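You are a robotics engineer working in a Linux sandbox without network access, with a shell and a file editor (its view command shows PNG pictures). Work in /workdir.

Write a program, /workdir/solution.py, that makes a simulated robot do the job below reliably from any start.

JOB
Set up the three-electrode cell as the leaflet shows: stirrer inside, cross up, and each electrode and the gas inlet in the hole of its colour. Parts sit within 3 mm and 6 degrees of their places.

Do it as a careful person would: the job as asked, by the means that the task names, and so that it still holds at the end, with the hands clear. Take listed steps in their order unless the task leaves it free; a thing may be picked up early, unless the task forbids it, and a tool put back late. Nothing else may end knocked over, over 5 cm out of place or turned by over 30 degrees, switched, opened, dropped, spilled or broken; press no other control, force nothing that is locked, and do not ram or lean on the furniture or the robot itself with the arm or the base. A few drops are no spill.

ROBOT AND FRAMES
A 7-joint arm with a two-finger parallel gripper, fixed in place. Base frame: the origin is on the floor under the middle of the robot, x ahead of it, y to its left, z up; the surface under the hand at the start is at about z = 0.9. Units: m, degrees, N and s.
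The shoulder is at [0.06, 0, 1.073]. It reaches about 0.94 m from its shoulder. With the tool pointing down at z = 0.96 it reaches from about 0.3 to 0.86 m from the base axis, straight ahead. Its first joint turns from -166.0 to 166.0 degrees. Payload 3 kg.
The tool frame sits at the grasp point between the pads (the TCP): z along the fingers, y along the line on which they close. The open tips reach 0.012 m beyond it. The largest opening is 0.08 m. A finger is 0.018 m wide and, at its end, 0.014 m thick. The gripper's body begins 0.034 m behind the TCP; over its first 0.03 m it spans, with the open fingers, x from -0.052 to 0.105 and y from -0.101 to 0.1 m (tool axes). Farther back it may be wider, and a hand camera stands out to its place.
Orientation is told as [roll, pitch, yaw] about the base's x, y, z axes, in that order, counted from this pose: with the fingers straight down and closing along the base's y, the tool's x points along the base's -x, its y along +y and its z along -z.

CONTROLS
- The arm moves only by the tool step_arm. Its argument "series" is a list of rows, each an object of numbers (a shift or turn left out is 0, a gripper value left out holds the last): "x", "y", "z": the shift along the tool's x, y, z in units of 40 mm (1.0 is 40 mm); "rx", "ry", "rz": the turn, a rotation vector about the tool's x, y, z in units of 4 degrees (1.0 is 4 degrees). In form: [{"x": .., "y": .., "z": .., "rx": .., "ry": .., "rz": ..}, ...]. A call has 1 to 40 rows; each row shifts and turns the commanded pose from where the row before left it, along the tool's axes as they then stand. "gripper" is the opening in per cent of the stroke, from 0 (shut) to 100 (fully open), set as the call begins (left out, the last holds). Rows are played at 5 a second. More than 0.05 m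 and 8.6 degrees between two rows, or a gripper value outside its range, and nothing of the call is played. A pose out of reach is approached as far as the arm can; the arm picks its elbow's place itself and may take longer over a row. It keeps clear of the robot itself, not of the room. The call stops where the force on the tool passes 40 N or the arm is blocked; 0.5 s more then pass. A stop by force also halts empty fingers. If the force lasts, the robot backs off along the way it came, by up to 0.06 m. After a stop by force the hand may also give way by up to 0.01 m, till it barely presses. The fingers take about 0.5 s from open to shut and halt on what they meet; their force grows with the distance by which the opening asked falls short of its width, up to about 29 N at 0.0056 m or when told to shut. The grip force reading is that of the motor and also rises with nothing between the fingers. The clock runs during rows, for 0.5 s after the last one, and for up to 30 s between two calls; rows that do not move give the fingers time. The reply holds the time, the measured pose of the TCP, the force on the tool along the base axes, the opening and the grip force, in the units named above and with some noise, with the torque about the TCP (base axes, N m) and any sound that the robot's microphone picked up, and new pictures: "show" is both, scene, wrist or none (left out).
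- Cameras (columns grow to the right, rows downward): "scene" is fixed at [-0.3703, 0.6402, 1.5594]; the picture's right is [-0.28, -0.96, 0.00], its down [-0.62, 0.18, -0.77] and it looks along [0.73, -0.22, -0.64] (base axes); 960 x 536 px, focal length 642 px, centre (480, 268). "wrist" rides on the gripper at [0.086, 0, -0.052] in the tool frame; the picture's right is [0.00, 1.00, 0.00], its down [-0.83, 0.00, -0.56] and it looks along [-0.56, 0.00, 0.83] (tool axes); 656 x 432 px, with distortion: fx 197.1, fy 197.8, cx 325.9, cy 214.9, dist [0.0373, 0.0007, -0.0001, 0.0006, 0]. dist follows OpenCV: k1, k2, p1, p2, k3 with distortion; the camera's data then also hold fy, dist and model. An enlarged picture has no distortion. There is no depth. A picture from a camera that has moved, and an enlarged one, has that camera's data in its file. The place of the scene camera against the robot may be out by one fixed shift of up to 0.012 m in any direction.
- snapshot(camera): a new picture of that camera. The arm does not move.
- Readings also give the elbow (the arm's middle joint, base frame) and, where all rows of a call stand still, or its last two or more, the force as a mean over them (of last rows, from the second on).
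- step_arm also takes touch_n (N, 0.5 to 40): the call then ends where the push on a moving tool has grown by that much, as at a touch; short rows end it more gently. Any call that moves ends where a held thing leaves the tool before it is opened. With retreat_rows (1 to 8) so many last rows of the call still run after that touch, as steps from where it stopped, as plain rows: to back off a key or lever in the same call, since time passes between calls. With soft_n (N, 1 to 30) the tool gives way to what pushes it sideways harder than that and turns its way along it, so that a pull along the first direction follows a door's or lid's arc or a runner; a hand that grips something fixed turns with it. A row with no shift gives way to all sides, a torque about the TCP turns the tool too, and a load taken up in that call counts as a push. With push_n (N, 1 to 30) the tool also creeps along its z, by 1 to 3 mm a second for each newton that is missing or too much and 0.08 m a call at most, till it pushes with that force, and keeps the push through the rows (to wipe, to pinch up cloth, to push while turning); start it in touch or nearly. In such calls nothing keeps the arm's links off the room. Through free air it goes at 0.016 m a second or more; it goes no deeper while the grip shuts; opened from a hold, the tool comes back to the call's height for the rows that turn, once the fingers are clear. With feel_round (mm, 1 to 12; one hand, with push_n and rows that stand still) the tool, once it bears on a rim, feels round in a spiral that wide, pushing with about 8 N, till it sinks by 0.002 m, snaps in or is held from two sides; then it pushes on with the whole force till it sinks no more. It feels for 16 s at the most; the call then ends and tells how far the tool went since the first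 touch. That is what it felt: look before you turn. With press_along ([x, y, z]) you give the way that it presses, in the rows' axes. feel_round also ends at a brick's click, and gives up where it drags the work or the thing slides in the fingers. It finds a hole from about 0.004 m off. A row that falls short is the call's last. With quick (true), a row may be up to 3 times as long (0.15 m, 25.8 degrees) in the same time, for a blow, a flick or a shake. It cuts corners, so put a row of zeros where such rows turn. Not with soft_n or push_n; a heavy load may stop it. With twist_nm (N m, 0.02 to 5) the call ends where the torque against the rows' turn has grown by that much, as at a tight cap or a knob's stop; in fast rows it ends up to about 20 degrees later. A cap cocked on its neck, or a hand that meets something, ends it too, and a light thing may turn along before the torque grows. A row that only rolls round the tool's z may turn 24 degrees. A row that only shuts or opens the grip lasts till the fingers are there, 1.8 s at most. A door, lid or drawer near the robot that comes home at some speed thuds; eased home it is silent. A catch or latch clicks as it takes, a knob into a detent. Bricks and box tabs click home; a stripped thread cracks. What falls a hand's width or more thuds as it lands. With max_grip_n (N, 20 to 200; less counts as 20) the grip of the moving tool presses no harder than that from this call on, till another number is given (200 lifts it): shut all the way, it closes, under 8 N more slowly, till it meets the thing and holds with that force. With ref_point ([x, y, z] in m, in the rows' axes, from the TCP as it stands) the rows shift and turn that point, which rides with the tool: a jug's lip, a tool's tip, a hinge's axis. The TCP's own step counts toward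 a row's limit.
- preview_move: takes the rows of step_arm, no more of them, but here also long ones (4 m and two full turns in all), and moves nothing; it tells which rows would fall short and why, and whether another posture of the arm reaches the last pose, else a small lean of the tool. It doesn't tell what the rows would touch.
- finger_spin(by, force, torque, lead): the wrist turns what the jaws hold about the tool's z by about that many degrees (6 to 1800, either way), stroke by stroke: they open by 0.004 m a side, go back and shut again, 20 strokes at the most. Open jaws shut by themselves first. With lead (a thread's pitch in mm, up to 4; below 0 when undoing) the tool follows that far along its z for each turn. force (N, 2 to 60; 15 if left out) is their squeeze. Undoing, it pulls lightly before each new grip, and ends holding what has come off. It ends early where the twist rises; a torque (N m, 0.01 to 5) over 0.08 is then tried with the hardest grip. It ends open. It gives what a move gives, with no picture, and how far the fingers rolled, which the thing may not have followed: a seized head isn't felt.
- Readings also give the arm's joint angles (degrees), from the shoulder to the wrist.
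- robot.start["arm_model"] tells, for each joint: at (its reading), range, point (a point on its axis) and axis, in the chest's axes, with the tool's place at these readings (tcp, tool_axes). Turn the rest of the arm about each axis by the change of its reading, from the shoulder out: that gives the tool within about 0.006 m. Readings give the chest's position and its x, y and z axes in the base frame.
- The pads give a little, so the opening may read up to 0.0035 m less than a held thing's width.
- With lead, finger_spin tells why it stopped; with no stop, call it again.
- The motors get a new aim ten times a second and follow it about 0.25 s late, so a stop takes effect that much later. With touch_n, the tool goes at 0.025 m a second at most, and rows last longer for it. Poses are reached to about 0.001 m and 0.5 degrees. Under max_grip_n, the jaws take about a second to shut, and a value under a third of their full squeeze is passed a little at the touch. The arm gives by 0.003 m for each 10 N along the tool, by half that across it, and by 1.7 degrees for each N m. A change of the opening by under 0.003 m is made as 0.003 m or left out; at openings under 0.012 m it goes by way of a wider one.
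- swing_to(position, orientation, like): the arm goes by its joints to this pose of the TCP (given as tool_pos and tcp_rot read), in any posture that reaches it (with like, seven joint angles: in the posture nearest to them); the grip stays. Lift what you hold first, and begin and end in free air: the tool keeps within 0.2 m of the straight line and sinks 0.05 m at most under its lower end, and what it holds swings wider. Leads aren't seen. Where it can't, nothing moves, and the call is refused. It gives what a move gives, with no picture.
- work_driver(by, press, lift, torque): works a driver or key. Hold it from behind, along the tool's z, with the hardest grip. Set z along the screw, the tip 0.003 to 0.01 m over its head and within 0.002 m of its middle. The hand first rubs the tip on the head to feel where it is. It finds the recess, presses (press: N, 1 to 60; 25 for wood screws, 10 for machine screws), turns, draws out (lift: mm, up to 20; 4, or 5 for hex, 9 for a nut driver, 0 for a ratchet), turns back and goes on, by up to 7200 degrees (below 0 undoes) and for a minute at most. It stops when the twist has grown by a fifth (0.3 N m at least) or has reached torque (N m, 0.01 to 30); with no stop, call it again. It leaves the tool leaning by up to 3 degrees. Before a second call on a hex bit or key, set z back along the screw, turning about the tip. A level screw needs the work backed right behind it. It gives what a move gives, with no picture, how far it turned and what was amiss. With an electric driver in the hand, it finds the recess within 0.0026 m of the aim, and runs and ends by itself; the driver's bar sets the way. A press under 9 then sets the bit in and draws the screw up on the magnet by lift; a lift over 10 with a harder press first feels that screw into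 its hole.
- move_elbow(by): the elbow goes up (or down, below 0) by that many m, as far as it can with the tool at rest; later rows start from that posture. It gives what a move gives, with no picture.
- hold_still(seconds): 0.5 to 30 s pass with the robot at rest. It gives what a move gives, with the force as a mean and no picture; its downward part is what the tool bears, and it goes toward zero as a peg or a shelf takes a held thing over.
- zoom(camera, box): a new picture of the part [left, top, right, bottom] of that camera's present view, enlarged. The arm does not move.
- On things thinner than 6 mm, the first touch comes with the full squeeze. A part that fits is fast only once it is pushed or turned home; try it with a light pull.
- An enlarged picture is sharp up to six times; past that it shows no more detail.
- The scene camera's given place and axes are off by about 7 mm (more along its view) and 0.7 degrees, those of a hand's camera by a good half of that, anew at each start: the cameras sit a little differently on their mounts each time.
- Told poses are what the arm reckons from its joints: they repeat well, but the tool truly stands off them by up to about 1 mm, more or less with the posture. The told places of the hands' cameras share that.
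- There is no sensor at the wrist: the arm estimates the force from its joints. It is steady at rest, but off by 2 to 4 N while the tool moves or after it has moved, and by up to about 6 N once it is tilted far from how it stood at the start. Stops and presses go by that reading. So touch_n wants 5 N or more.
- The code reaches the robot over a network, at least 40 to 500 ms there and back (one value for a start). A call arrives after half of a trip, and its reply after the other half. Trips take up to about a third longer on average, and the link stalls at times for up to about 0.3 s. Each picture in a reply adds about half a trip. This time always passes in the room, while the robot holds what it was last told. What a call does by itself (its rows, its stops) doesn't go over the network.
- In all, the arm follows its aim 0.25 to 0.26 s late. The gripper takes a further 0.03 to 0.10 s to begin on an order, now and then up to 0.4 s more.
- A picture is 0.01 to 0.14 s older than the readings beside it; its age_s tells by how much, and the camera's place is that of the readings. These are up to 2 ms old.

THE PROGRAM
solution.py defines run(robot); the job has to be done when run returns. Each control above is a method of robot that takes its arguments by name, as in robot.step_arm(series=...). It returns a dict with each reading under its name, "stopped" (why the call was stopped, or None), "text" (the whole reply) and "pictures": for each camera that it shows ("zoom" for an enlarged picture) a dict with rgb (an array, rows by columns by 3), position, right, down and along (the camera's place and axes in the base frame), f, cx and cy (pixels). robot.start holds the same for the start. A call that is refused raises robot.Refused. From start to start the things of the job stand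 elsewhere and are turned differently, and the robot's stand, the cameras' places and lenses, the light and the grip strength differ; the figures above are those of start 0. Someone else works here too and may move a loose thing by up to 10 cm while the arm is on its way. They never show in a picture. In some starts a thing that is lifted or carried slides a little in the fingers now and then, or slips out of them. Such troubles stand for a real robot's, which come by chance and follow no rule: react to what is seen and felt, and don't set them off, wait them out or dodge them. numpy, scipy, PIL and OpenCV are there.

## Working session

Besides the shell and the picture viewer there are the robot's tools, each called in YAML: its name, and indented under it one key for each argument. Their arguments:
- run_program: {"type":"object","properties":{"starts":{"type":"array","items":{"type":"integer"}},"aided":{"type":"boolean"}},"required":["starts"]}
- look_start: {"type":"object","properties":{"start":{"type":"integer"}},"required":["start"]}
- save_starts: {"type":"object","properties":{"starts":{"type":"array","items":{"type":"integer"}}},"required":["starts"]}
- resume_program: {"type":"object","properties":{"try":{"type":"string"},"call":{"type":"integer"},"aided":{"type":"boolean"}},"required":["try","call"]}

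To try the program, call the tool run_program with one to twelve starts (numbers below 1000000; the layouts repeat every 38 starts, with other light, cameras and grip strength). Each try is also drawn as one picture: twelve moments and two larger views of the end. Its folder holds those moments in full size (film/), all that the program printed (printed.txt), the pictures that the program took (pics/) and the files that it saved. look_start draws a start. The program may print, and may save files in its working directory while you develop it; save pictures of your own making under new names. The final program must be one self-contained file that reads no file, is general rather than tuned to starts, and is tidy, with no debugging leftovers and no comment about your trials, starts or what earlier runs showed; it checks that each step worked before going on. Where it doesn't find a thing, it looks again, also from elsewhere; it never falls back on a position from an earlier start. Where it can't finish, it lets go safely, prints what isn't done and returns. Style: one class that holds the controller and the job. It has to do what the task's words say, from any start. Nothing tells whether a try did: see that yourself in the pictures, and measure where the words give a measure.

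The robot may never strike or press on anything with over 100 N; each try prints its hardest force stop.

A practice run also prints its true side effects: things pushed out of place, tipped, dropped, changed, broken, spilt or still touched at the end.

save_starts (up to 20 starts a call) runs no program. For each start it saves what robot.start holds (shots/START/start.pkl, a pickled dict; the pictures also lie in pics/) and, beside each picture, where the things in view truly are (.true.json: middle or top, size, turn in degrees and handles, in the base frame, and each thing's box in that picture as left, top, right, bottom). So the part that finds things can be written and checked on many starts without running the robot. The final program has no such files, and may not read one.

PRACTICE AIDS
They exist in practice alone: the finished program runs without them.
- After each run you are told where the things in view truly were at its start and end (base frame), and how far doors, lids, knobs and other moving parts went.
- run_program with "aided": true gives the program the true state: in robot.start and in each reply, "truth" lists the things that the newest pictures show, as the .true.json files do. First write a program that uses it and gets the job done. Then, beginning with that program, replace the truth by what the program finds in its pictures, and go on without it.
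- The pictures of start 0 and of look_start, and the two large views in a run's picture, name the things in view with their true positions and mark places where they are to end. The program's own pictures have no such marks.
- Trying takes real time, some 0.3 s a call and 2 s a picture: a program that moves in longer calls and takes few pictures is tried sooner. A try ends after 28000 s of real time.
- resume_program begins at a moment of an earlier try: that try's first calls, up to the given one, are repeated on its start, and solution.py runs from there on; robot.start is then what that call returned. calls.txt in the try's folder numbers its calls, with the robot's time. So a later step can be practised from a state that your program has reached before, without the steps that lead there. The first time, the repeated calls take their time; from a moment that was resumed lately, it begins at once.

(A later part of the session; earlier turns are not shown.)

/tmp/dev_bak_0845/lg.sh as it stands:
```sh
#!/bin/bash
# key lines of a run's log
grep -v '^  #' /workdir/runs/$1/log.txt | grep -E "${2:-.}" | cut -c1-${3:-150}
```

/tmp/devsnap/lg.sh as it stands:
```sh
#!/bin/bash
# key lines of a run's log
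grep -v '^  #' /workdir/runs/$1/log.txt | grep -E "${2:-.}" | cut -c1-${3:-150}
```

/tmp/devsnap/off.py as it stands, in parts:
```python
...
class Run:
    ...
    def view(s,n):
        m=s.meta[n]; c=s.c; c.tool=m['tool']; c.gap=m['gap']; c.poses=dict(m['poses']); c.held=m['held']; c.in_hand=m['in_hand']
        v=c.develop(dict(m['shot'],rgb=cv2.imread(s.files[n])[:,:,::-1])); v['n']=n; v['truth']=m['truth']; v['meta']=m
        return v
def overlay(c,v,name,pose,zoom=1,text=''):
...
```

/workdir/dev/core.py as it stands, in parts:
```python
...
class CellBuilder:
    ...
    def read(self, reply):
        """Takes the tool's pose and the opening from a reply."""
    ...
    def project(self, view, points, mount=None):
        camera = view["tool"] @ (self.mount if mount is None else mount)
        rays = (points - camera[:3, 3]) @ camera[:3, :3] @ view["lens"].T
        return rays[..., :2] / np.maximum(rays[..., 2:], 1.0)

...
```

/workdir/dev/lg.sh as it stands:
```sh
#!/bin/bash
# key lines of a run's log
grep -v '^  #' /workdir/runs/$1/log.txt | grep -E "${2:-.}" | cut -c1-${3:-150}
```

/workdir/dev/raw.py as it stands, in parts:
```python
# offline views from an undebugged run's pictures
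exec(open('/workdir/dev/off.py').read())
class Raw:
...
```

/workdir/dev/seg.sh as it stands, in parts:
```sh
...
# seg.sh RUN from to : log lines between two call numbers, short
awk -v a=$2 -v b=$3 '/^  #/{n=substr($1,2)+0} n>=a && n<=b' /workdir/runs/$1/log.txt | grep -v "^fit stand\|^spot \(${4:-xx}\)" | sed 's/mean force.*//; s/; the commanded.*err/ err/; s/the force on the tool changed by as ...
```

View /tmp/m.png

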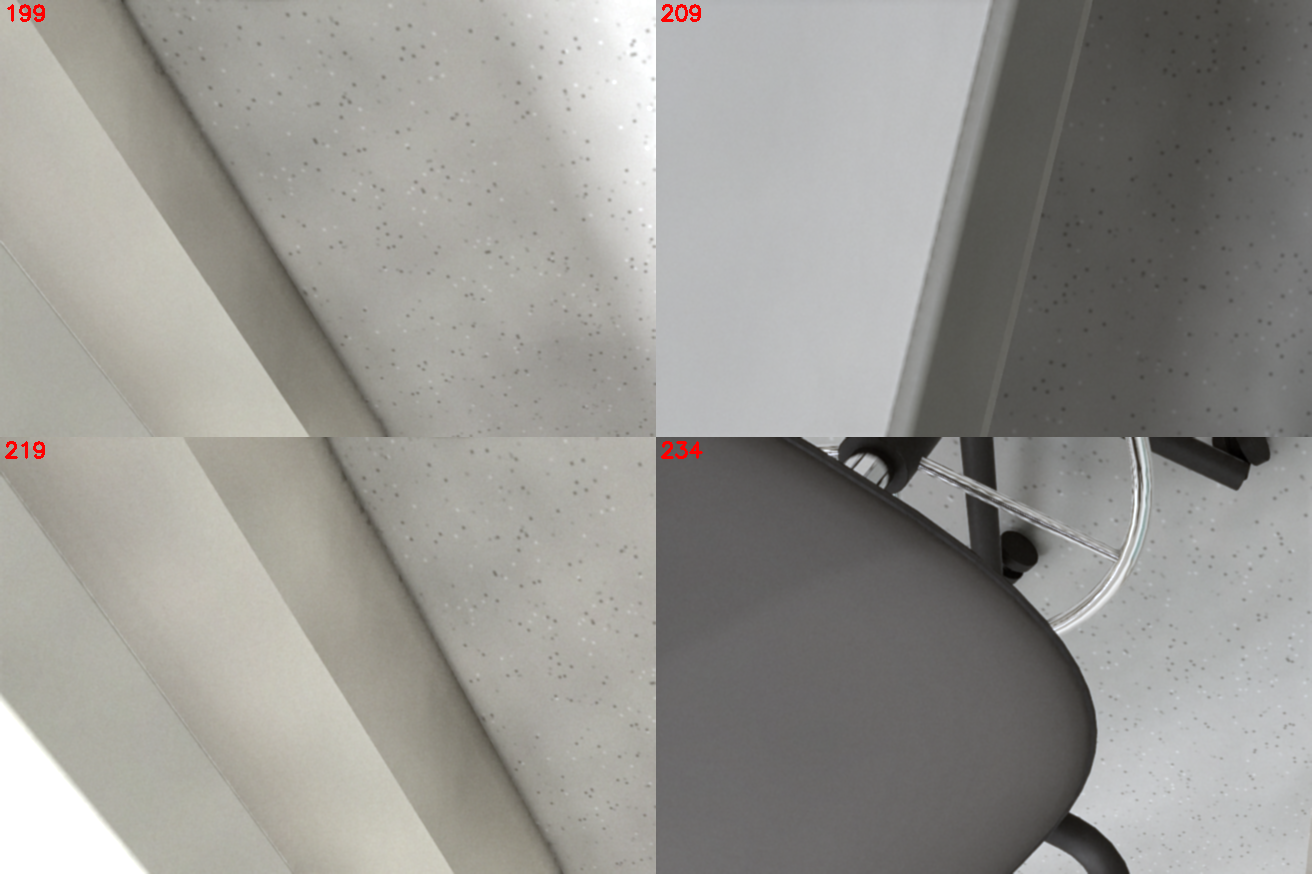

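```bash
cd /workdir && ls -d runs/0[2-5]*_start* | wc -l; grep -H "slipped out" runs/*/printed.txt | sed 's/runs.//; s/.printed.txt:Trouble: the//; s/slipped out.*//' | tr '\n' ';'; echo; for f in $(grep -l "stirrer slipped" runs/*/log.txt); do echo "== $f"; grep -B1 -A12 "stirrer slipped" $f | grep "the held thing\|spot stirrer\|slipped" | cut -c1-150 | head -4; done; cat > /tmp/a.py <<'E'
exec(open('/workdir/dev/off.py').read())
r=Run('053_start229'); c=r.c; ims=[]
for n in (118,119,120,121,183,184,185,186,189):
    v=r.view(n); p=c.project(v,np.array([[333,632,910.]]))[0]
    if (p>20).all() and p[0]<636 and p[1]<412:
        h=60 if n<189 else 200
        im=cv2.copyMakeBorder(overlay(c,v,'stirrer',None),h,h,h,h,0); p=p.astype(int); im=cv2.resize(im[p[1]:p[1]+2*h,p[0]:p[0]+2*h],(400,400),interpolation=cv2.INTER_CUBIC); cv2.putText(im,str(n),(4,22),0,.8,(0,0,255),2); ims.append(im)
cv2.imwrite('/tmp/m.png',np.hstack(ims[-3:]))
E
python3 /tmp/a.py
```

```text
156
012_start4/printed.txt:the glass ;013_start5/printed.txt:the lid ;015_start12/printed.txt:the glass ;015_start15/printed.txt:the glass ;015_start6/printed.txt:the glass ;018_start14/printed.txt:the reference electrode ;028_start14 gas inlet ;028_start4 lid ;029_start12 glass ;030_start1 lid ;030_start12 working electrode ;031_start40 lid ;031_start43 stirrer ;031_start49 glass ;031_start49 glass ;032_start49 glass ;033_start26 lid ;036_start24 stirrer ;036_start26 glass ;036_start26 reference electrode ;036_start68 stirrer ;037_start100 lid ;037_start35 glass ;037_start96 lid ;037_start96 lid ;038_start60 stirrer ;038_start61 counter electrode ;038_start63 lid ;038_start74 lid ;043_start203 lid ;043_start216 glass ;043_start218 lid ;053_start229 stirrer ;
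== runs/031_start43/log.txt
  #117 t224 rows 4  [281.3 685.3 941.3] [0.0, -0.2, 75.6] F [-0.9, -1.4, 1.4] w 0.0145 0.0 stopped in row 2: the held thing left the tool; the command
PRINT Trouble: the stirrer slipped out of the fingers.
spot stirrer [122, 123, 124] 76 ERR -0.3 0.5 0.6 a0.5 lean 0.0/0
== runs/036_start24/log.txt
  #67 t140 rows 14  [ 41.1 557.8 946. ] [0.2, -19.9, 110.0] F [-1.6, -0.7, 0.1] w 0.0199 0.2 stopped in row 14: the held thing left the tool; the comm
PRINT Trouble: the stirrer slipped out of the fingers.
spot stirrer [71, 72, 73, 74] 280 ERR -0.0 0.5 0.2 a-0.5 lean 0.0/0
== runs/036_start68/log.txt
  #110 t221 rows 4  [438.2 655.3 938.4] [-0.1, 0.1, 72.5] F [-0.9, -1.3, -1.5] w 0.0144 0.1 stopped in row 2: the held thing left the tool; the comman
PRINT Trouble: the stirrer slipped out of the fingers.
spot stirrer [115, 116, 117] 216 ERR 1.6 1.4 1.0 a-0.9 lean 0.0/0
== runs/038_start60/log.txt
  #67 t116 rows 25  [350.7 330.  945. ] [0.0, 10.2, 123.5] F [0.7, 1.2, 0.3] w 0.0189 0.0 stopped in row 10: the held thing left the tool; the command
PRINT Trouble: the stirrer slipped out of the fingers.
spot stirrer [71, 72, 73, 74] 261 ERR -1.0 1.5 0.0 a-0.3 lean 0.0/0
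== runs/053_start229/log.txt
  #114 t282 rows 24  [ 310.9  602.6 1009.6] [-0.4, -10.4, 53.5] F [-1.9, 2.0, 0.6] w 0.0198 0.0 stopped in row 13: the held thing left the tool; the c
PRINT Trouble: the stirrer slipped out of the fingers.
spot stirrer [118, 119, 120, 121] 229 ERR None
```

View /tmp/m.png

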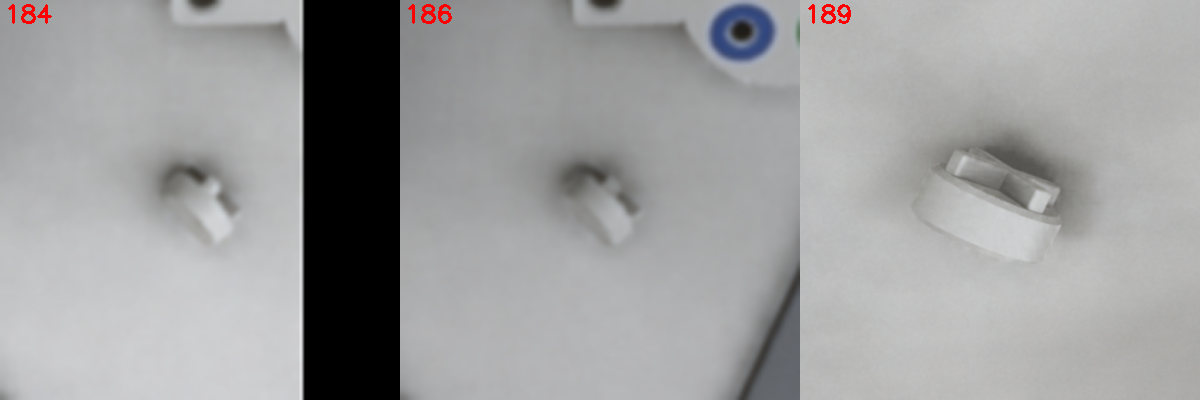

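```bash
cd /workdir && dev/lg.sh 053_start237 | grep -v "^spot \(stand\|lid\|yellow\|blue\|red\|green\|glass\)\|^fit stand" | awk '/===== stirrer/{p=1} /===== lid/{p=0} p' | head -40; for r in 053_start305 052_start200; do grep -B7 -A3 "not in [by]" runs/$r/log.txt | sed 's/mean force.*//; s/; the commanded.*err/ err/; s/the force on the tool changed by as much as was asked/TOUCH/; s/  */ /g' | cut -c1-200; done
```

```text
===== stirrer
spot stirrer [51, 52, 53, 54] 7 ERR -0.4 10.4 -5.4 a-2.4 lean 9.7/0
spot stirrer [57] 7 ERR 2.7 8.2 -4.4 a-0.4 lean 7.7/0
PRINT Trouble: there is no room to grip the stirrer.
===== stirrer
spot stirrer [61, 62, 63, 64] 6 ERR 1.2 10.1 -4.4 a-2.9 lean 7.7/0
spot stirrer [67] 6 ERR 2.9 8.0 -4.4 a-0.5 lean 7.7/0
PRINT Trouble: there is no room to grip the stirrer.
===== stirrer
spot stirrer [71, 72, 73, 74] 6 ERR 1.1 10.0 -4.4 a-3.5 lean 7.7/0
spot stirrer [77] 7 ERR 2.5 7.9 -4.4 a-0.5 lean 7.7/0
PRINT Trouble: there is no room to grip the stirrer.
===== stirrer
spot stirrer [81, 82, 83, 84] 6 ERR 2.0 10.1 -4.4 a-3.4 lean 7.7/0
spot stirrer [87] 7 ERR 2.5 7.2 -4.4 a-0.6 lean 7.7/0
PRINT Trouble: there is no room to grip the stirrer.
===== stirrer
spot stirrer [91, 92, 93, 94] 6 ERR 1.5 9.7 -4.4 a-3.6 lean 7.7/0
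spot stirrer [97] 6 ERR 2.8 8.3 -4.4 a-0.5 lean 7.7/0
PRINT Trouble: there is no room to grip the stirrer.
===== stirrer
spot stirrer [101, 102, 103, 104] 6 ERR 1.6 10.1 -4.4 a-3.4 lean 7.7/0
spot stirrer [107] 7 ERR 2.5 7.8 -4.4 a-0.6 lean 7.7/0
PRINT Trouble: there is no room to grip the stirrer.
===== stirrer
spot stirrer [111, 112, 113, 114] 6 ERR 1.9 10.4 -4.4 a-3.4 lean 7.7/0
spot stirrer [117] 6 ERR 2.4 7.9 -4.4 a-0.4 lean 7.7/0
PRINT Trouble: there is no room to grip the stirrer.
===== stirrer
spot stirrer [121, 122, 123, 124] 6 ERR 1.4 10.6 -4.4 a-3.0 lean 7.7/0
spot stirrer [127] 8 ERR 2.4 8.0 -4.4 a-0.5 lean 7.7/0
PRINT Trouble: there is no room to grip the stirrer.
===== stirrer
spot stirrer [131, 132, 133, 134] 6 ERR 2.7 10.5 -3.0 a-5.5 lean 17.0/0
spot stirrer [137] 4 ERR -0.3 1.1 -3.3 a-0.7 lean 0.0/0
grip stirrer r 877 roll 149 slant 30 40 True room 28.5
spot stirrer [139] 3 ERR 0.7 0.8 -3.3 a-0.5 lean 0.0/0
fit stirrer [137, 139] share 1.00 moved [ 0.2 -0.3 -0.1] ERR 1.1 0.7 -0.7 a-0.5 lean 1.4/0
fit stirrer [137, 139] share 1.00 moved [ 0.1 -0.   0. ] ERR 0.9 0.8 -0.6 a-0.6 lean 0.2/0
stirrer prior ERR 0.8 -0.1 0.2 a-0.6 lean 0.2/0
see blue 229 [ 0. -0. -0.] [ 0. -0. -0.] prior ERR 0.3 -0.2 -0.9 lean 0.2/3
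 #230 t390 rows 2 [ 414.4 527.2 1080.7] [-0.1, 3.0, 147.0] F [0.5, 0.9, 0.2] w 0.0111 42.6 err [-0.1 0.3 -0.4] [-0.1 0.2 0.2]
 #231 t391 rows 3 {'touch_n': 7.0} [ 414.3 527.2 1072.8] [0.0, 3.0, 147.0] F [-0.2, 1.3, 1.8] w 0.0111 41.9 err [ 0.2 0.3 -0.3] [ 0.1 -0. 0. ]
 #232 t392 rows 3 {'touch_n': 7.0} [ 414.2 526.4 1067.1] [-0.1, 3.0, 147.0] F [0.1, 0.5, 0.8] w 0.0111 41.8 err [-0.2 -0.6 0. ] [-0.1 0. -0. ]
 #233 t394 rows 7 {'touch_n': 7.0} [ 413.6 527.5 1059.1] [-0.1, 2.7, 147.1] F [-1.1, 1.4, 1.3] w 0.0111 41.5 err [0.9 0.2 0.1] [-0. 0.3 0.1]
 #234 t395 rows 16 {'touch_n': 7.0} [ 414.4 527.3 1058.6] [0.0, 2.9, 147.0] F [-1.7, 0.3, -0.4] w 0.0111 41.9 stopped in row 4: TOUCH err [-1.6 0.4 42. ] [ 0.1 -0.2 -0.1]
 #235 t397 rows 5 [ 414.5 526.4 1086.7] [0.0, 3.0, 147.0] F [0.1, 1.1, 0.1] w 0.0111 41.7 err [-0.6 -0.7 -0.4] [ 0. -0.1 -0. ]
PRINT not in blue
 #236 t398 rows 2 [ 414.9 527.7 1087.7] [-0.3, 3.4, 147.0] F [0.1, -0.7, 0.6] w 0.0111 42.1 err [-0.3 1. 0.6] [-0.3 -0.2 0.2]
fit lid [237] share 0.95 moved [0.1 0.9 0.1] ERR 1.5 -0.9 0.5 a-0.2 lean 0.1/0
fit lid [237] share 0.95 moved [0.1 0.9 0.1] ERR 1.5 -0.9 0.5 a-0.2 lean 0.1/0
see blue 238 [-0. 0. -0.] [-0. -0.2 0. ] prior ERR 1.2 0.3 -0.9 lean 0.3/3
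 #239 t399 rows 2 [ 413.9 528. 1080.8] [-0.1, 3.0, 146.5] F [-0.2, -0.7, 1.3] w 0.0111 42.4 err [ 0.4 -0.2 -0.3] [-0.1 0.2 -0.2]
 #240 t400 rows 3 {'touch_n': 7.0} [ 414.7 527.7 1072.9] [0.0, 3.0, 146.5] F [0.1, -0.1, 0.2] w 0.0111 41.9 err [-0.2 0.1 -0.3] [0.1 0. 0. ]
 #241 t401 rows 3 {'touch_n': 7.0} [ 413.8 528. 1067.5] [-0.1, 3.0, 146.5] F [0.6, -0.4, 0.1] w 0.0111 42.2 err [ 0.7 -0.3 0.4] [-0.1 -0. -0. ]
 #242 t403 rows 7 {'touch_n': 7.0} [ 413.9 527.7 1059. ] [0.0, 2.7, 146.6] F [-2.6, 1.5, -0.2] w 0.0111 42.4 err [ 0.4 -0.4 -0.1] [0.1 0.3 0.1]
 #243 t404 rows 16 {'touch_n': 7.0} [ 413.7 528. 1058.4] [-0.2, 2.7, 146.5] F [-2.5, 0.8, 0.4] w 0.0111 41.8 stopped in row 3: TOUCH err [-0.9 -0.2 41.7] [-0.2 -0. -0.1]
 #244 t406 rows 5 [ 414.5 527.5 1087. ] [0.1, 3.3, 146.5] F [0.6, 0.8, 0.0] w 0.0111 42.3 err [-0.9 0. -0.2] [ 0.3 -0.6 0. ]
PRINT not in blue
 #245 t407 rows 4 [ 414.9 529.1 1087.6] [0.0, 3.1, 131.9] F [-0.3, -1.1, -0.4] w 0.0111 42.0 err [0.2 0.3 0.5] [0. 0.1 0.2]
fit lid [246] share 0.92 moved [ 0.1 -0.4 0.1] ERR 1.5 -1.3 0.6 a-0.1 lean 0.2/0
fit lid [246] share 0.92 moved [ 0.1 -0.4 0. ] ERR 1.5 -1.3 0.6 a-0.1 lean 0.2/0
see blue 247 [ 0. -0. -0.] [-0. 0. 0.] prior ERR 0.6 -0.1 -0.0 lean 0.1/3
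 #248 t409 rows 2 [ 414.8 527.2 1081.1] [0.0, 3.1, 131.9] F [-0.7, -0.4, -0.2] w 0.0111 41.9 err [ 0.6 -0.8 -0. ] [0. 0.2 0.1]
 #249 t410 rows 3 {'touch_n': 7.0} [ 416.6 527.3 1073.1] [0.0, 3.1, 131.9] F [-0.9, 0.0, -0.7] w 0.0111 42.5 err [-0.3 0.6 -0.1] [ 0. -0. 0.]
 #250 t411 rows 3 {'touch_n': 7.0} [ 416.5 526.3 1067.2] [0.0, 3.1, 131.9] F [0.0, -1.5, 0.2] w 0.0111 41.8 err [-1. -0.1 -0. ] [ 0. -0. 0.]
 #251 t413 rows 7 {'touch_n': 7.0} [ 415.6 527.6 1063.5] [0.0, 3.1, 131.4] F [-0.2, -0.1, 1.0] w 0.0111 42.4 stopped in row 7: TOUCH err [0.3 0.1 4.3] [ 0. -0. -0.5]
 #252 t414 rows 4 [ 415.9 527.6 1086.9] [0.0, 3.1, 131.4] F [-0.3, 1.8, -2.0] w 0.0111 41.7 err [-0.2 0.2 -0.3] [ 0. -0. -0.]
PRINT not in blue
 #253 t416 rows 4 [ 413.9 527.8 1087.7] [0.1, 3.2, 146.5] F [0.2, 1.4, -0.3] w 0.0111 42.1 err [ 0.5 -0.1 0.5] [ 0.1 0. -0.3]
fit lid [254] share 0.92 moved [-0.3 0.3 0.1] ERR 1.3 -1.0 0.7 a-0.2 lean 0.2/0
fit lid [254] share 0.92 moved [-0.2 0.3 0.1] ERR 1.3 -1.0 0.7 a-0.2 lean 0.2/0
see yellow 216 [-0. 0.3 0. ] [-0. -0.2 -0. ] prior ERR 0.6 -1.1 1.9 lean 0.0/0
 #217 t342 rows 2 [ 309.8 570.3 1082.3] [0.1, 0.0, 87.5] F [-0.7, -0.1, -0.1] w 0.0107 44.0 err [ 0.4 -0.3 0.4] [ 0. -0.1 -0.1]
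 #218 t344 rows 4 {'touch_n': 7.0} [ 309.9 570.3 1073.6] [0.1, 0.0, 87.5] F [-1.3, -0.7, 1.0] w 0.0107 43.7 err [ 0.3 -0.2 -0.3] [ 0. -0. -0.]
 #219 t345 rows 3 {'touch_n': 7.0} [ 311. 570.2 1068.8] [0.1, 0.0, 87.5] F [-1.4, 2.0, 0.1] w 0.0107 43.8 err [0.2 0.9 0.9] [ 0. -0. -0.]
 #220 t347 rows 7 {'touch_n': 7.0} [ 310.2 569.8 1059. ] [0.1, 0.0, 87.5] F [-1.1, 0.4, -0.2] w 0.0107 43.6 err [-0.2 0.1 -0.9] [ 0. -0. -0.]
 #221 t350 rows 15 {'touch_n': 7.0} [ 310.2 569.9 1037.9] [0.1, 0.0, 87.5] F [-1.5, 1.3, -1.6] w 0.0107 43.9 stopped in row 10: TOUCH err [-0.1 0. 20.5] [ 0. -0. -0.]
 #222 t352 rows 8 [ 310. 569.7 1086.8] [0.1, 0.0, 87.5] F [-0.5, 1.0, -2.1] w 0.0107 44.1 err [-0.2 -0.2 -1.1] [ 0. -0. -0.]
PRINT not in yellow
 #223 t353 rows 2 [ 310.1 569.6 1087.8] [0.1, 0.0, 87.5] F [-0.9, 1.4, -3.0] w 0.0107 44.1 err [-0.3 0. -0.1] [ 0. -0.1 -0.1]
fit lid [224] share 1.00 moved [-0.1 -0.1 0.2] ERR 0.9 -0.5 1.8 a-0.1 lean 0.1/0
fit lid [224] share 1.00 moved [-0.1 -0.1 0.2] ERR 0.9 -0.5 1.8 a-0.1 lean 0.1/0
see yellow 225 [-0. 0. 0.1] [ 0. -0.2 -0. ] prior ERR 0.8 -0.9 1.5 lean 0.0/0
 #226 t354 rows 2 [ 310.2 570. 1082.5] [0.0, 0.0, 88.0] F [0.7, 0.1, 0.8] w 0.0107 43.6 err [0.2 0.2 0.4] [-0.1 -0.1 0.3]
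 #227 t355 rows 4 {'touch_n': 7.0} [ 309.2 570.1 1073.8] [0.1, 0.0, 88.0] F [-0.5, 0.5, 0.4] w 0.0107 43.9 err [ 0.1 -0.8 -0.3] [ 0.1 -0. 0. ]
 #228 t357 rows 3 {'touch_n': 7.0} [ 310.4 570.4 1068.3] [0.1, 0.0, 88.0] F [0.2, 0.8, -0.1] w 0.0107 44.4 err [0.5 0.3 0.2] [ 0. 0. -0.]
 #229 t358 rows 7 {'touch_n': 7.0} [ 309.2 569.9 1060.3] [0.1, 0.0, 88.0] F [-0.8, 0.3, -0.1] w 0.0107 44.0 err [-0.1 -0.9 0.2] [ 0. 0. -0.]
 #230 t361 rows 16 {'touch_n': 7.0} [ 310.3 570. 1037.9] [0.1, 0.0, 88.0] F [-0.4, 0.1, 0.7] w 0.0107 44.0 stopped in row 11: TOUCH err [ 0.1 0.2 20.3] [ 0. 0. -0.]
 #231 t363 rows 8 [ 310.2 569.7 1088.1] [0.1, 0.0, 88.0] F [0.2, 0.1, -3.3] w 0.0107 44.3 err [-0.3 -0.1 0. ] [ 0. 0. -0.]
PRINT not in yellow
 #232 t364 rows 2 [ 310.3 569.6 1087.9] [0.1, -0.5, 87.5] F [0.2, 0.4, -2.9] w 0.0107 44.2 err [-0.2 0.3 -0.2] [ 0. 0.4 -0.2]
fit lid [233] share 1.00 moved [-0.2 -0. 0.1] ERR 0.7 -0.5 1.9 a-0.0 lean 0.1/0
fit lid [233] share 1.00 moved [-0.2 -0. 0.1] ERR 0.7 -0.5 1.9 a-0.0 lean 0.1/0
```

```bash
cd /workdir; ls; ls dev; wc -l dev/*.py; cat dev/mk.sh
```

```text
dev
pics
runs
shots
solution.py
start0
a_head.py
b_init.py
base.py
bundle.py
c_see.py
chk.py
core.py
cross.py
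d_move.py
e1.py
e2.py
e3.py
e4.py
e5.py
e6.py
e7.py
e_job.py
ed.py
h1.py
lg.sh
m1.py
m2.py
m3.py
m4.py
m5.py
meas.py
mk.sh
mont.py
off.py
old
ov.py
p1.pkl
p2.pkl
p5.pkl
peek.py
plan.py
raw.py
seg.sh
strip.py
x1.py
x2.py
x3.py
x4.py
x6.py
x7.py
x8.py
x9.py
z_debug.py
zm.sh
   172 dev/a_head.py
    29 dev/b_init.py
    60 dev/base.py
    67 dev/bundle.py
   410 dev/c_see.py
     7 dev/chk.py
  1445 dev/core.py
    17 dev/cross.py
   194 dev/d_move.py
    37 dev/e1.py
    29 dev/e2.py
    21 dev/e3.py
    23 dev/e4.py
    17 dev/e5.py
     9 dev/e6.py
    17 dev/e7.py
   640 dev/e_job.py
     9 dev/ed.py
    21 dev/h1.py
    26 dev/m1.py
    41 dev/m2.py
    18 dev/m3.py
    14 dev/m4.py
    34 dev/m5.py
    59 dev/meas.py
    16 dev/mont.py
    27 dev/off.py
     8 dev/ov.py
     7 dev/peek.py
    11 dev/plan.py
    13 dev/raw.py
    10 dev/strip.py
    26 dev/x1.py
    10 dev/x2.py
    28 dev/x3.py
    32 dev/x4.py
    22 dev/x6.py
    14 dev/x7.py
    14 dev/x8.py
     6 dev/x9.py
    98 dev/z_debug.py
  3758 total
#!/bin/bash
cd /workdir/dev; cat a_head.py b_init.py d_move.py c_see.py e_job.py > core.py
if [ "$1" = final ]; then cp core.py ../solution.py; else cat core.py z_debug.py $1 > ../solution.py; fi
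python3 -m pyflakes core.py 2>/dev/null; python3 -c "import ast;ast.parse(open('/workdir/solution.py').read())"; wc -l core.py
```

```bash
cd /workdir/dev; cat a_head.py b_init.py
```

```text
"""Sets up the three-electrode cell as the leaflet shows.

Lengths are in mm and angles in degrees; a pose is a 4 x 4 matrix. Every thing is found and measured
with the wrist camera, by fitting the outlines of its known shape to the edges in the pictures.
"""
import itertools

import cv2
import numpy as np
from numpy.linalg import inv, norm
from scipy.ndimage import gaussian_filter1d, uniform_filter1d
from scipy.optimize import minimize
from scipy.spatial.transform import Rotation

BENCH_Z = 900.0
WRIST_REACH = 714.0
SHOULDER = np.array([60.0, 0.0, 1073.0])
FINGERS_DOWN = np.diag([-1.0, 1.0, -1.0, 1.0])

# Frames: the stand's lies under the middle of its ring with y towards the rod, the lid's under its
# plug with y towards the tab, an electrode's under its cap, the leaflet's in its printed face.
PLATE_TOP, RING_FLOOR, GLASS_FLOOR, LID_SEAT, LID_TOP = 28.0, 30.0, 4.0, 83.0, 19.0
HOLDER_TOP, LID_REST_TOP, LID_REST_SIZE = 60.0, 6.0, (84.0, 150.0)
HOLES = {"yellow": (12, 12), "blue": (-12, 12), "red": (12, -12), "green": (-12, -12)}
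STEPS = {"glass": "stand", "stirrer": "glass", "lid": "stirrer", **dict.fromkeys(HOLES, "lid")}
TITLES = {"stand": "stand", "glass": "glass", "stirrer": "stirrer", "lid": "lid", "yellow": "gas inlet",
          "blue": "reference electrode", "red": "counter electrode", "green": "working electrode"}

# Solids as (half width, half depth, corner radius, y of the middle, lowest z, highest z).
ELECTRODE = ((0, 0, 6, 0, 0, 24), (0, 0, 2.5, 0, 24, 34), (0, 0, 3, 0, -46, 0))
SOLIDS = {
    "stand": ((62, 65, 0, 7, 0, 28), (0, 0, 35.2, 0, 28, 44), (0, 0, 4, 50, 28, 114)),
    "glass": ((0, 0, 29, 0, 0, 60),),
    "stirrer": ((0, 0, 11, 0, 0, 13),),
    "lid": ((0, 0, 29.5, 0, 0, 19), (8.5, 15, 0, 44, 7, 19)),
    "holder": ((88, 34, 0, 0, 0, 10), (84, 17, 0, 0, 0, 60)),
    "leaflet": ((214, 156, 0, 152, -200, 5),),
    **{colour: ELECTRODE for colour in HOLES},
}

# Brightness of the leaflet's face in squares of 20 mm, from its top row down.
LEAFLET_LEAN = 62.0
LEAFLET_PRINT = (
    "878887777878899999999", "899987899778998789988", "999988999889987889888",
    "999899977998778998799", "985689966886666897699", "955538766675665786668",
    "843368655775776665568", "998798987886666788788", "788887888889999877778",
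    "998898988989769844546", "998899966988557833535", "997788866885443634535",
    "966568655573334734535", "865578655688757833335", "887788877778888777777",
)

# For each kind of outline, the mix of red, green and blue that is higher on its left side.
MIXES = {
    "light": (1 / 3, 1 / 3, 1 / 3), "dark": (-1 / 3, -1 / 3, -1 / 3),
    "either": (1 / 3, 1 / 3, 1 / 3), "line": (1 / 3, 1 / 3, 1 / 3),
    "red": (1, -0.5, -0.5), "green": (-0.7, 1, -0.3), "blue": (-0.7, -0.3, 1), "yellow": (0.6, 0.4, -1),
}
HUES = {"red": 0, "yellow": 46, "green": 135, "blue": 220}

# The share of a thing's outlines that has to lie on edges for it to count as seen.
LEAST_SHARE = {"stand": 0.5, "glass": 0.42, "stirrer": 0.6, "lid": 0.5, **dict.fromkeys(HOLES, 0.5)}

# Places to look for the stand from, as (angle aside, distance from the shoulder).
LOOKOUTS = ((0, 400), (0, 330), (25, 370), (-25, 370), (55, 400), (-55, 400))

# Where a thing may be, as (height over the bench, lying): first as it is laid out, then after a fall.
LEVELS = {
    "stand": ((0, False),),
    "glass": ((0, False), (RING_FLOOR, False), (0, True), (PLATE_TOP, True)),
    "stirrer": ((0, False), (RING_FLOOR + GLASS_FLOOR, False), (PLATE_TOP, False)),
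    "lid": ((0, False), (LID_SEAT, False), (PLATE_TOP, False)),
    **dict.fromkeys(HOLES, ((HOLDER_TOP, False), (LID_SEAT + LID_TOP, False), (0, True), (PLATE_TOP, True),
                            (HOLDER_TOP, True))),
}

# For each part: height of the finger tips in its frame, its width between the pads, the opening
# before the grip, the opening that lets it go, and how far above its place it first meets anything.
GRIPS = {
    "glass": (38.0, 57.4, 80, 72, 15),
    "stirrer": (9.3, 15.4, 30, 19.4, 32),
    "lid": (8.5, 58.4, 80, 70, 25),
    **{colour: (4.0, 11.2, 30, 20, 46) for colour in HOLES},
}
# How far the fingers may slant from a part's axis when they take it, and when they put it in its place.
SLANTS = {"glass": (52, 54), "stirrer": (45, 8), "lid": (45, 33), **dict.fromkeys(HOLES, (52, 57))}
HOVERS = {"glass": 95.0, "stirrer": 65.0, "lid": 48.0}
STIRRER_FALL = 29.5
HOVER = 70.0
TOUCH_N = 7.0
TRIES = 12


def frame(place=(0, 0, 0), yaw=0.0, turn=(0, 0, 0)):
    """The pose at a place, turned by yaw about z and then by the rotation vector turn."""
    pose = np.eye(4)
    spin = Rotation.from_rotvec([turn, (0, 0, yaw)], degrees=True).as_matrix()
    pose[:3, :3], pose[:3, 3] = spin[0] @ spin[1], place
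    return pose


def apply(pose, points):
    return np.asarray(points, float) @ pose[:3, :3].T + pose[:3, 3]


def shifted(pose, shift):
    return frame(shift) @ pose


def turn_of(pose):
    return Rotation.from_matrix(pose[:3, :3]).as_rotvec(degrees=True)


def bearing(vector):
    return float(np.degrees(np.arctan2(vector[1], vector[0])))


def heading(angle):
    return np.array([np.cos(np.radians(angle)), np.sin(np.radians(angle)), 0.0])


def lean_of(pose):
    return float(np.degrees(np.arccos(np.clip(pose[2, 2], -1, 1))))


def middle_of(name, pose):
    return apply(pose, (0, 0, SOLIDS[name][0][5] / 2))


def is_lying(pose):
    return lean_of(pose) > 45


def is_leaning(name, pose):
    return name == "stirrer" and lean_of(pose) > 12


def half_height(name, pose):
    _, _, radius, _, _, high = SOLIDS[name][0]
    return radius if is_lying(pose) else high / 2


def laid(name, place, yaw):
    """The pose of a part that lies on its side with its middle over a place."""
    _, _, radius, _, _, high = SOLIDS[name][0]
    return frame(np.add(place, (0, 0, radius)), yaw) @ frame(turn=(0, 90, 0)) @ frame((0, 0, -high / 2))


def tipped(name, pose, lean, way):
    """An upright part at the yaw of a pose, tipped by lean about the middle of its top."""
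    top = np.array([0, 0, SOLIDS[name][0][5]])
    return frame(apply(pose, top), bearing(pose[:3, 0]), lean * heading(way)) @ frame(-top)


def shape_of(name, pose):
    return "lying " + name if name in ("glass", *HOLES) and is_lying(pose) else name


def arc(radius, z, first=0.0, last=360.0, middle=(0, 0), count=48):
    angles = np.radians(first + (last - first) * (np.arange(count) + 0.5) / count)
    return np.c_[radius * np.cos(angles), radius * np.sin(angles), 0 * angles] + (*middle, z)


def line(start, end, count=16):
    return np.linspace(np.array(start, float), np.array(end, float), count)


def skin(x, y, z, pitch):
    """Points all over the surface of the box with these ranges."""
    ticks = [np.linspace(low, high, int(np.ceil((high - low) / pitch)) + 1) for low, high in (x, y, z)]
    points = np.stack(np.meshgrid(*ticks), axis=-1).reshape(-1, 3)
    return points[((points == points.min(0)) | (points == points.max(0))).any(1)]


class CellBuilder:
    """The controller of the arm and the job of setting up the cell."""

    def __init__(self, robot):
        self.robot = robot
        self.tool, self.gap = np.eye(4), 80.0
        self.read(robot.start)
        self.lens = robot.start["pictures"]["wrist"]
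        camera = np.eye(4)
        axes = np.column_stack([self.lens[axis] for axis in ("right", "down", "along")])
        camera[:3, :3] = Rotation.from_matrix(axes).as_matrix()
        camera[:3, 3] = 1000 * np.array(self.lens["position"])
        self.mount = inv(self.tool) @ camera
        self.finger = np.concatenate([skin((-9, 9), (0, 14), (-6, 12), 4.5),
                                      skin((-10, 10), (3, 20), (-15, -8), 7),
                                      skin((-10.5, 10.5), (3, 27), (-34, -20), 7)])
        self.body = np.concatenate([skin((-22, 22), (-101, 101), (-50, -34), 9),
                                    skin((-32, 32), (-103, 103), (-100, -58), 22),
                                    skin((-52, -28), (-20, 20), (-83, -46), 12),
                                    skin((75, 111), (-14, 14), (-82, -46), 10),
                                    *(arc(radius, z, count=20) for radius, z in
                                      ((90, -115), (90, -150), (50, -200), (50, -250), (50, -295)))])
        self.white = None
        self.bench, self.rest = BENCH_Z, None
        self.calibrated, self.lookouts = False, itertools.cycle(LOOKOUTS)
        self.poses, self.slots, self.feet, self.overview, self.phantoms, self.done = {}, {}, [], [], [], []
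        self.held, self.held_width, self.in_hand, self.sight_error = None, 0.0, np.eye(4), np.eye(4)
        self.picked_from, self.handled = np.eye(4), set()
```

```bash
cd /workdir/dev; cat d_move.py
```

```text
    # ------------------------------------------------------------------ room and reach

    def hand_points(self, gap):
        """Points all over the fingers and the body of the hand, in the tool's frame."""
        finger = self.finger + (0, gap / 2, 0)
        return np.concatenate([finger, finger * (1, -1, 1), self.body])

    @staticmethod
    def thing_points(name):
        """Points all over a thing, in its own frame."""
        points = []
        for wide, deep, radius, middle, low, high in SOLIDS[name]:
            points.append(skin((-wide, wide), (middle - deep, middle + deep), (low, high), 6) if wide else
                          np.concatenate([arc(radius, z, count=int(6 + radius)) for z in
                                          np.linspace(low, high, 2 + int((high - low) / 10))]))
        return np.concatenate(points)

    def distances(self, points, skip=()):
        """How far each point is from the known things."""
        least = np.full(len(points), np.inf)
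        for name, pose in self.poses.items():
            if name not in skip:
                x, y, z = apply(inv(pose), points).T
                for wide, deep, radius, middle, low, high in SOLIDS[name]:
                    side = np.hypot(np.maximum(abs(x) - wide, 0), np.maximum(abs(y - middle) - deep, 0)) - radius
                    level = np.maximum(low - z, z - high)
                    least = np.minimum(least, np.hypot(np.maximum(side, 0), np.maximum(level, 0)))
        return least

    def off_rest(self, points):
        """The least distance from the lid's rest of those points that are too low to pass over it."""
        if self.rest is None:
            return np.inf
        pose, size = self.rest
        low = apply(inv(pose), points[points[:, 2] < self.bench + LID_REST_TOP - 1.5])[:, :2]
        return norm(np.maximum(np.abs(low) - size / 2, 0), axis=1).min(initial=np.inf)

    @staticmethod
    def wrist(tool):
        """Where the arm's wrist joint stands for a pose of the tool."""
        flange = tool[:3, 3] - 207 * tool[:3, 2]
        outward = heading(bearing(flange - SHOULDER))
        outward -= tool[:3, 2] * (outward @ tool[:3, 2])
        return flange - 88 * outward / norm(outward)

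    def room(self, tool, gap, near=(), load=None):
        """The least distance of the hand, the wrist and any load (points) from the known things.

        The fingers are free to come close to the things that are named as near.
        """
        fingers, body = np.split(apply(tool, self.hand_points(gap)), [2 * len(self.finger)])
        fingers = fingers if load is None else np.concatenate([fingers, apply(tool, load)])
        wrist = self.wrist(tool)
        forearm = wrist + np.outer((0, 0.15, 0.3), SHOULDER + (0, 0, 250) - wrist)
        distances = self.distances(np.concatenate([body, forearm]))
        return min(distances[:-3].min(), distances[-3:].min() - 75, self.distances(fingers, near).min(),
                   body[:, 2].min() - self.bench - 5, wrist[2] - self.bench - 68)

    @staticmethod
    def posture(tool):
        """The tool's yaw, as the wrist counts it, and its tilt (a rotation vector) in the yawed axes."""
        axis = np.cross((0, 0, -1), tool[:3, 2])
        tilt = axis * np.degrees(np.arccos(np.clip(-tool[2, 2], -1, 1))) / max(norm(axis), 1e-9)
        azimuth = bearing(tool[:3, 3] - SHOULDER)
        yaw = bearing(-(frame(turn=-tilt) @ tool)[:3, 0])
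        return azimuth + (yaw - azimuth + 134) % 360 - 134, apply(frame(yaw=-yaw), tilt)

    def roll(self, tool):
        """The yaw of the hand against the arm: at 0 the camera is on the robot's side."""
        return self.posture(tool)[0] - bearing(tool[:3, 3] - SHOULDER)

    def in_reach(self, tool):
        return (260 < norm(self.wrist(tool) - SHOULDER) < WRIST_REACH and norm(tool[:2, 3] - SHOULDER[:2]) > 280
                and -86 < self.roll(tool) < 187)

    def between(self, start, end, pace, turn=7.0):
        """Poses from after start up to end, no more than pace and turn apart."""
        (yaw_a, tilt_a), (yaw_b, tilt_b) = self.posture(start), self.posture(end)
        way = end[:3, 3] - start[:3, 3]
        count = int(max(norm(way) / pace, (abs(yaw_b - yaw_a) + norm(tilt_b - tilt_a)) / turn)) + 1
        return [frame(start[:3, 3] + way * share, yaw_a + (yaw_b - yaw_a) * share)
                @ frame(turn=tilt_a + (tilt_b - tilt_a) * share) @ FINGERS_DOWN
                for share in np.arange(1, count + 1) / count]

    def route(self, goal):
        """Corners of the lowest way to a goal that stays in reach and keeps well clear of things.

        A load is carried low for as long as it can be, with room below it to slide in the fingers.
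        """
        load, low_end = None, self.tool
        if self.held:
            points = apply(self.in_hand, self.thing_points(self.held))
            load = np.concatenate([points, points - 12 * self.tool[2, :3]])
            level = self.between(self.tool, shifted(goal, (0, 0, min(self.tool[2, 3] - goal[2, 3], 0))), 30)
            for tool in level:
                if (not self.in_reach(tool) or self.room(tool, self.gap, load=load) <= 25
                        or norm((tool - goal)[:2, 3]) <= 80):
                    break
                low_end = tool

        def raised(tool, z, back):
            inward = -heading(bearing(tool[:3, 3] - SHOULDER))
            tool = shifted(tool, inward * back + (0, 0, max(z - tool[2, 3], 0)))
            for _ in range(25):
                if norm(self.wrist(tool) - SHOULDER) > WRIST_REACH:
                    tool = shifted(tool, inward * 10)
            return tool

        ends = [(tool[:2, 3], self.room(tool, self.gap, load=load) - 1.5) for tool in (self.tool, goal)]
        reach = max(norm(self.wrist(self.tool) - SHOULDER), WRIST_REACH) + 2
        best, best_slack = None, -12.0
        for z, back in itertools.product((0, 1010, 1050, 1090, 1130, 1180, 1250), (0, 70)):
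            corners = [low_end, raised(low_end, z, back), raised(goal, z, back), goal]
            slack = np.inf
            for start, end in zip([self.tool, *corners], corners):
                for tool in self.between(start, end, 12, 6):
                    if slack > best_slack:
                        room = self.room(tool, self.gap, load=load)
                        wanted = min(20, *(least + norm(tool[:2, 3] - place) / 4 for place, least in ends))
                        slack = min(slack, room - wanted if room > min(wanted, 1.0) else -np.inf,
                                    reach - norm(self.wrist(tool) - SHOULDER))
            if slack >= 0:
                return corners
            if slack > best_slack:
                best, best_slack = corners, slack
        if best is None:
            raise RuntimeError("no clear way for the arm")
        return best

    # ------------------------------------------------------------------ moving

    def read(self, reply):
        """Takes the tool's pose and the opening from a reply."""
        self.tool = np.eye(4)
        self.tool[:3, :3] = Rotation.from_euler("xyz", reply["tcp_rot"], degrees=True).as_matrix()
        self.tool[:3, 3] = 1000 * np.array(reply["tool_pos"])
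        self.tool = self.tool @ FINGERS_DOWN
        self.gap = 1000 * reply["grip_width"]
        return reply

    def rows(self, path):
        """The rows that take the tool along a path of poses."""
        rows = []
        for start, end in zip([self.tool, *path], path):
            step = inv(start) @ end
            values = (*(step[:3, 3] / 40), *(turn_of(step) / 4))
            rows.append(dict(zip(("x", "y", "z", "rx", "ry", "rz"), map(float, values))))
        return rows

    def play(self, rows, **options):
        """Plays rows; returns whether the arm was stopped. Raises if a held thing has left the hand."""
        for first in range(0, len(rows), 40):
            reply = self.read(self.robot.step_arm(series=rows[first:first + 40], **options))
            if self.held and (self.gap < self.held_width - 3 or reply["finger_force"] < 2):
                name, self.held = self.held, None
                raise RuntimeError(f"the {TITLES[name]} slipped out of the fingers")
            if reply["stopped"]:
                return True
        return False

    def glide(self, corners, pace, **options):
        """Moves in straight lines through the corners; returns whether the arm was stopped."""
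        path = []
        for start, end in zip([self.tool, *corners], corners):
            if norm(end - start) > 1e-6:
                path += self.between(start, end, pace) + [end]
        return self.play(self.rows(path or corners), **options)

    def travel(self, goal):
        """Goes to a goal by a clear way."""
        stopped = self.glide(self.route(goal), 30 if self.held else 42)
        if stopped or norm(self.tool[:3, 3] - goal[:3, 3]) > 8:
            raise RuntimeError("the arm did not get where it was sent")

    def feel(self, goal, stages, paces, lead=(0, 0, 0)):
        """Shifts the tool towards a goal, up to a touch; returns whether it touched.

        It stops at each of the stages (shifts from the goal) to work off its error, which it
        counts at the leading point of the tool frame.
        """
        for stage, pace in zip(stages, paces):
            way = apply(goal, lead) + stage - apply(self.tool, lead)
            if self.glide([shifted(self.tool, way)], pace, touch_n=TOUCH_N):
                return True
        return False

    def set_gap(self, gap):
        self.play([{"z": 0.0}] * 4, gripper=float(gap / 0.8))

    def withdraw(self, by):
        """Goes straight up, or back along the fingers where that is out of reach."""
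        up = shifted(self.tool, (0, 0, by))
        self.glide([up if self.in_reach(up) else self.tool @ frame((0, 0, -by))], 12)
```

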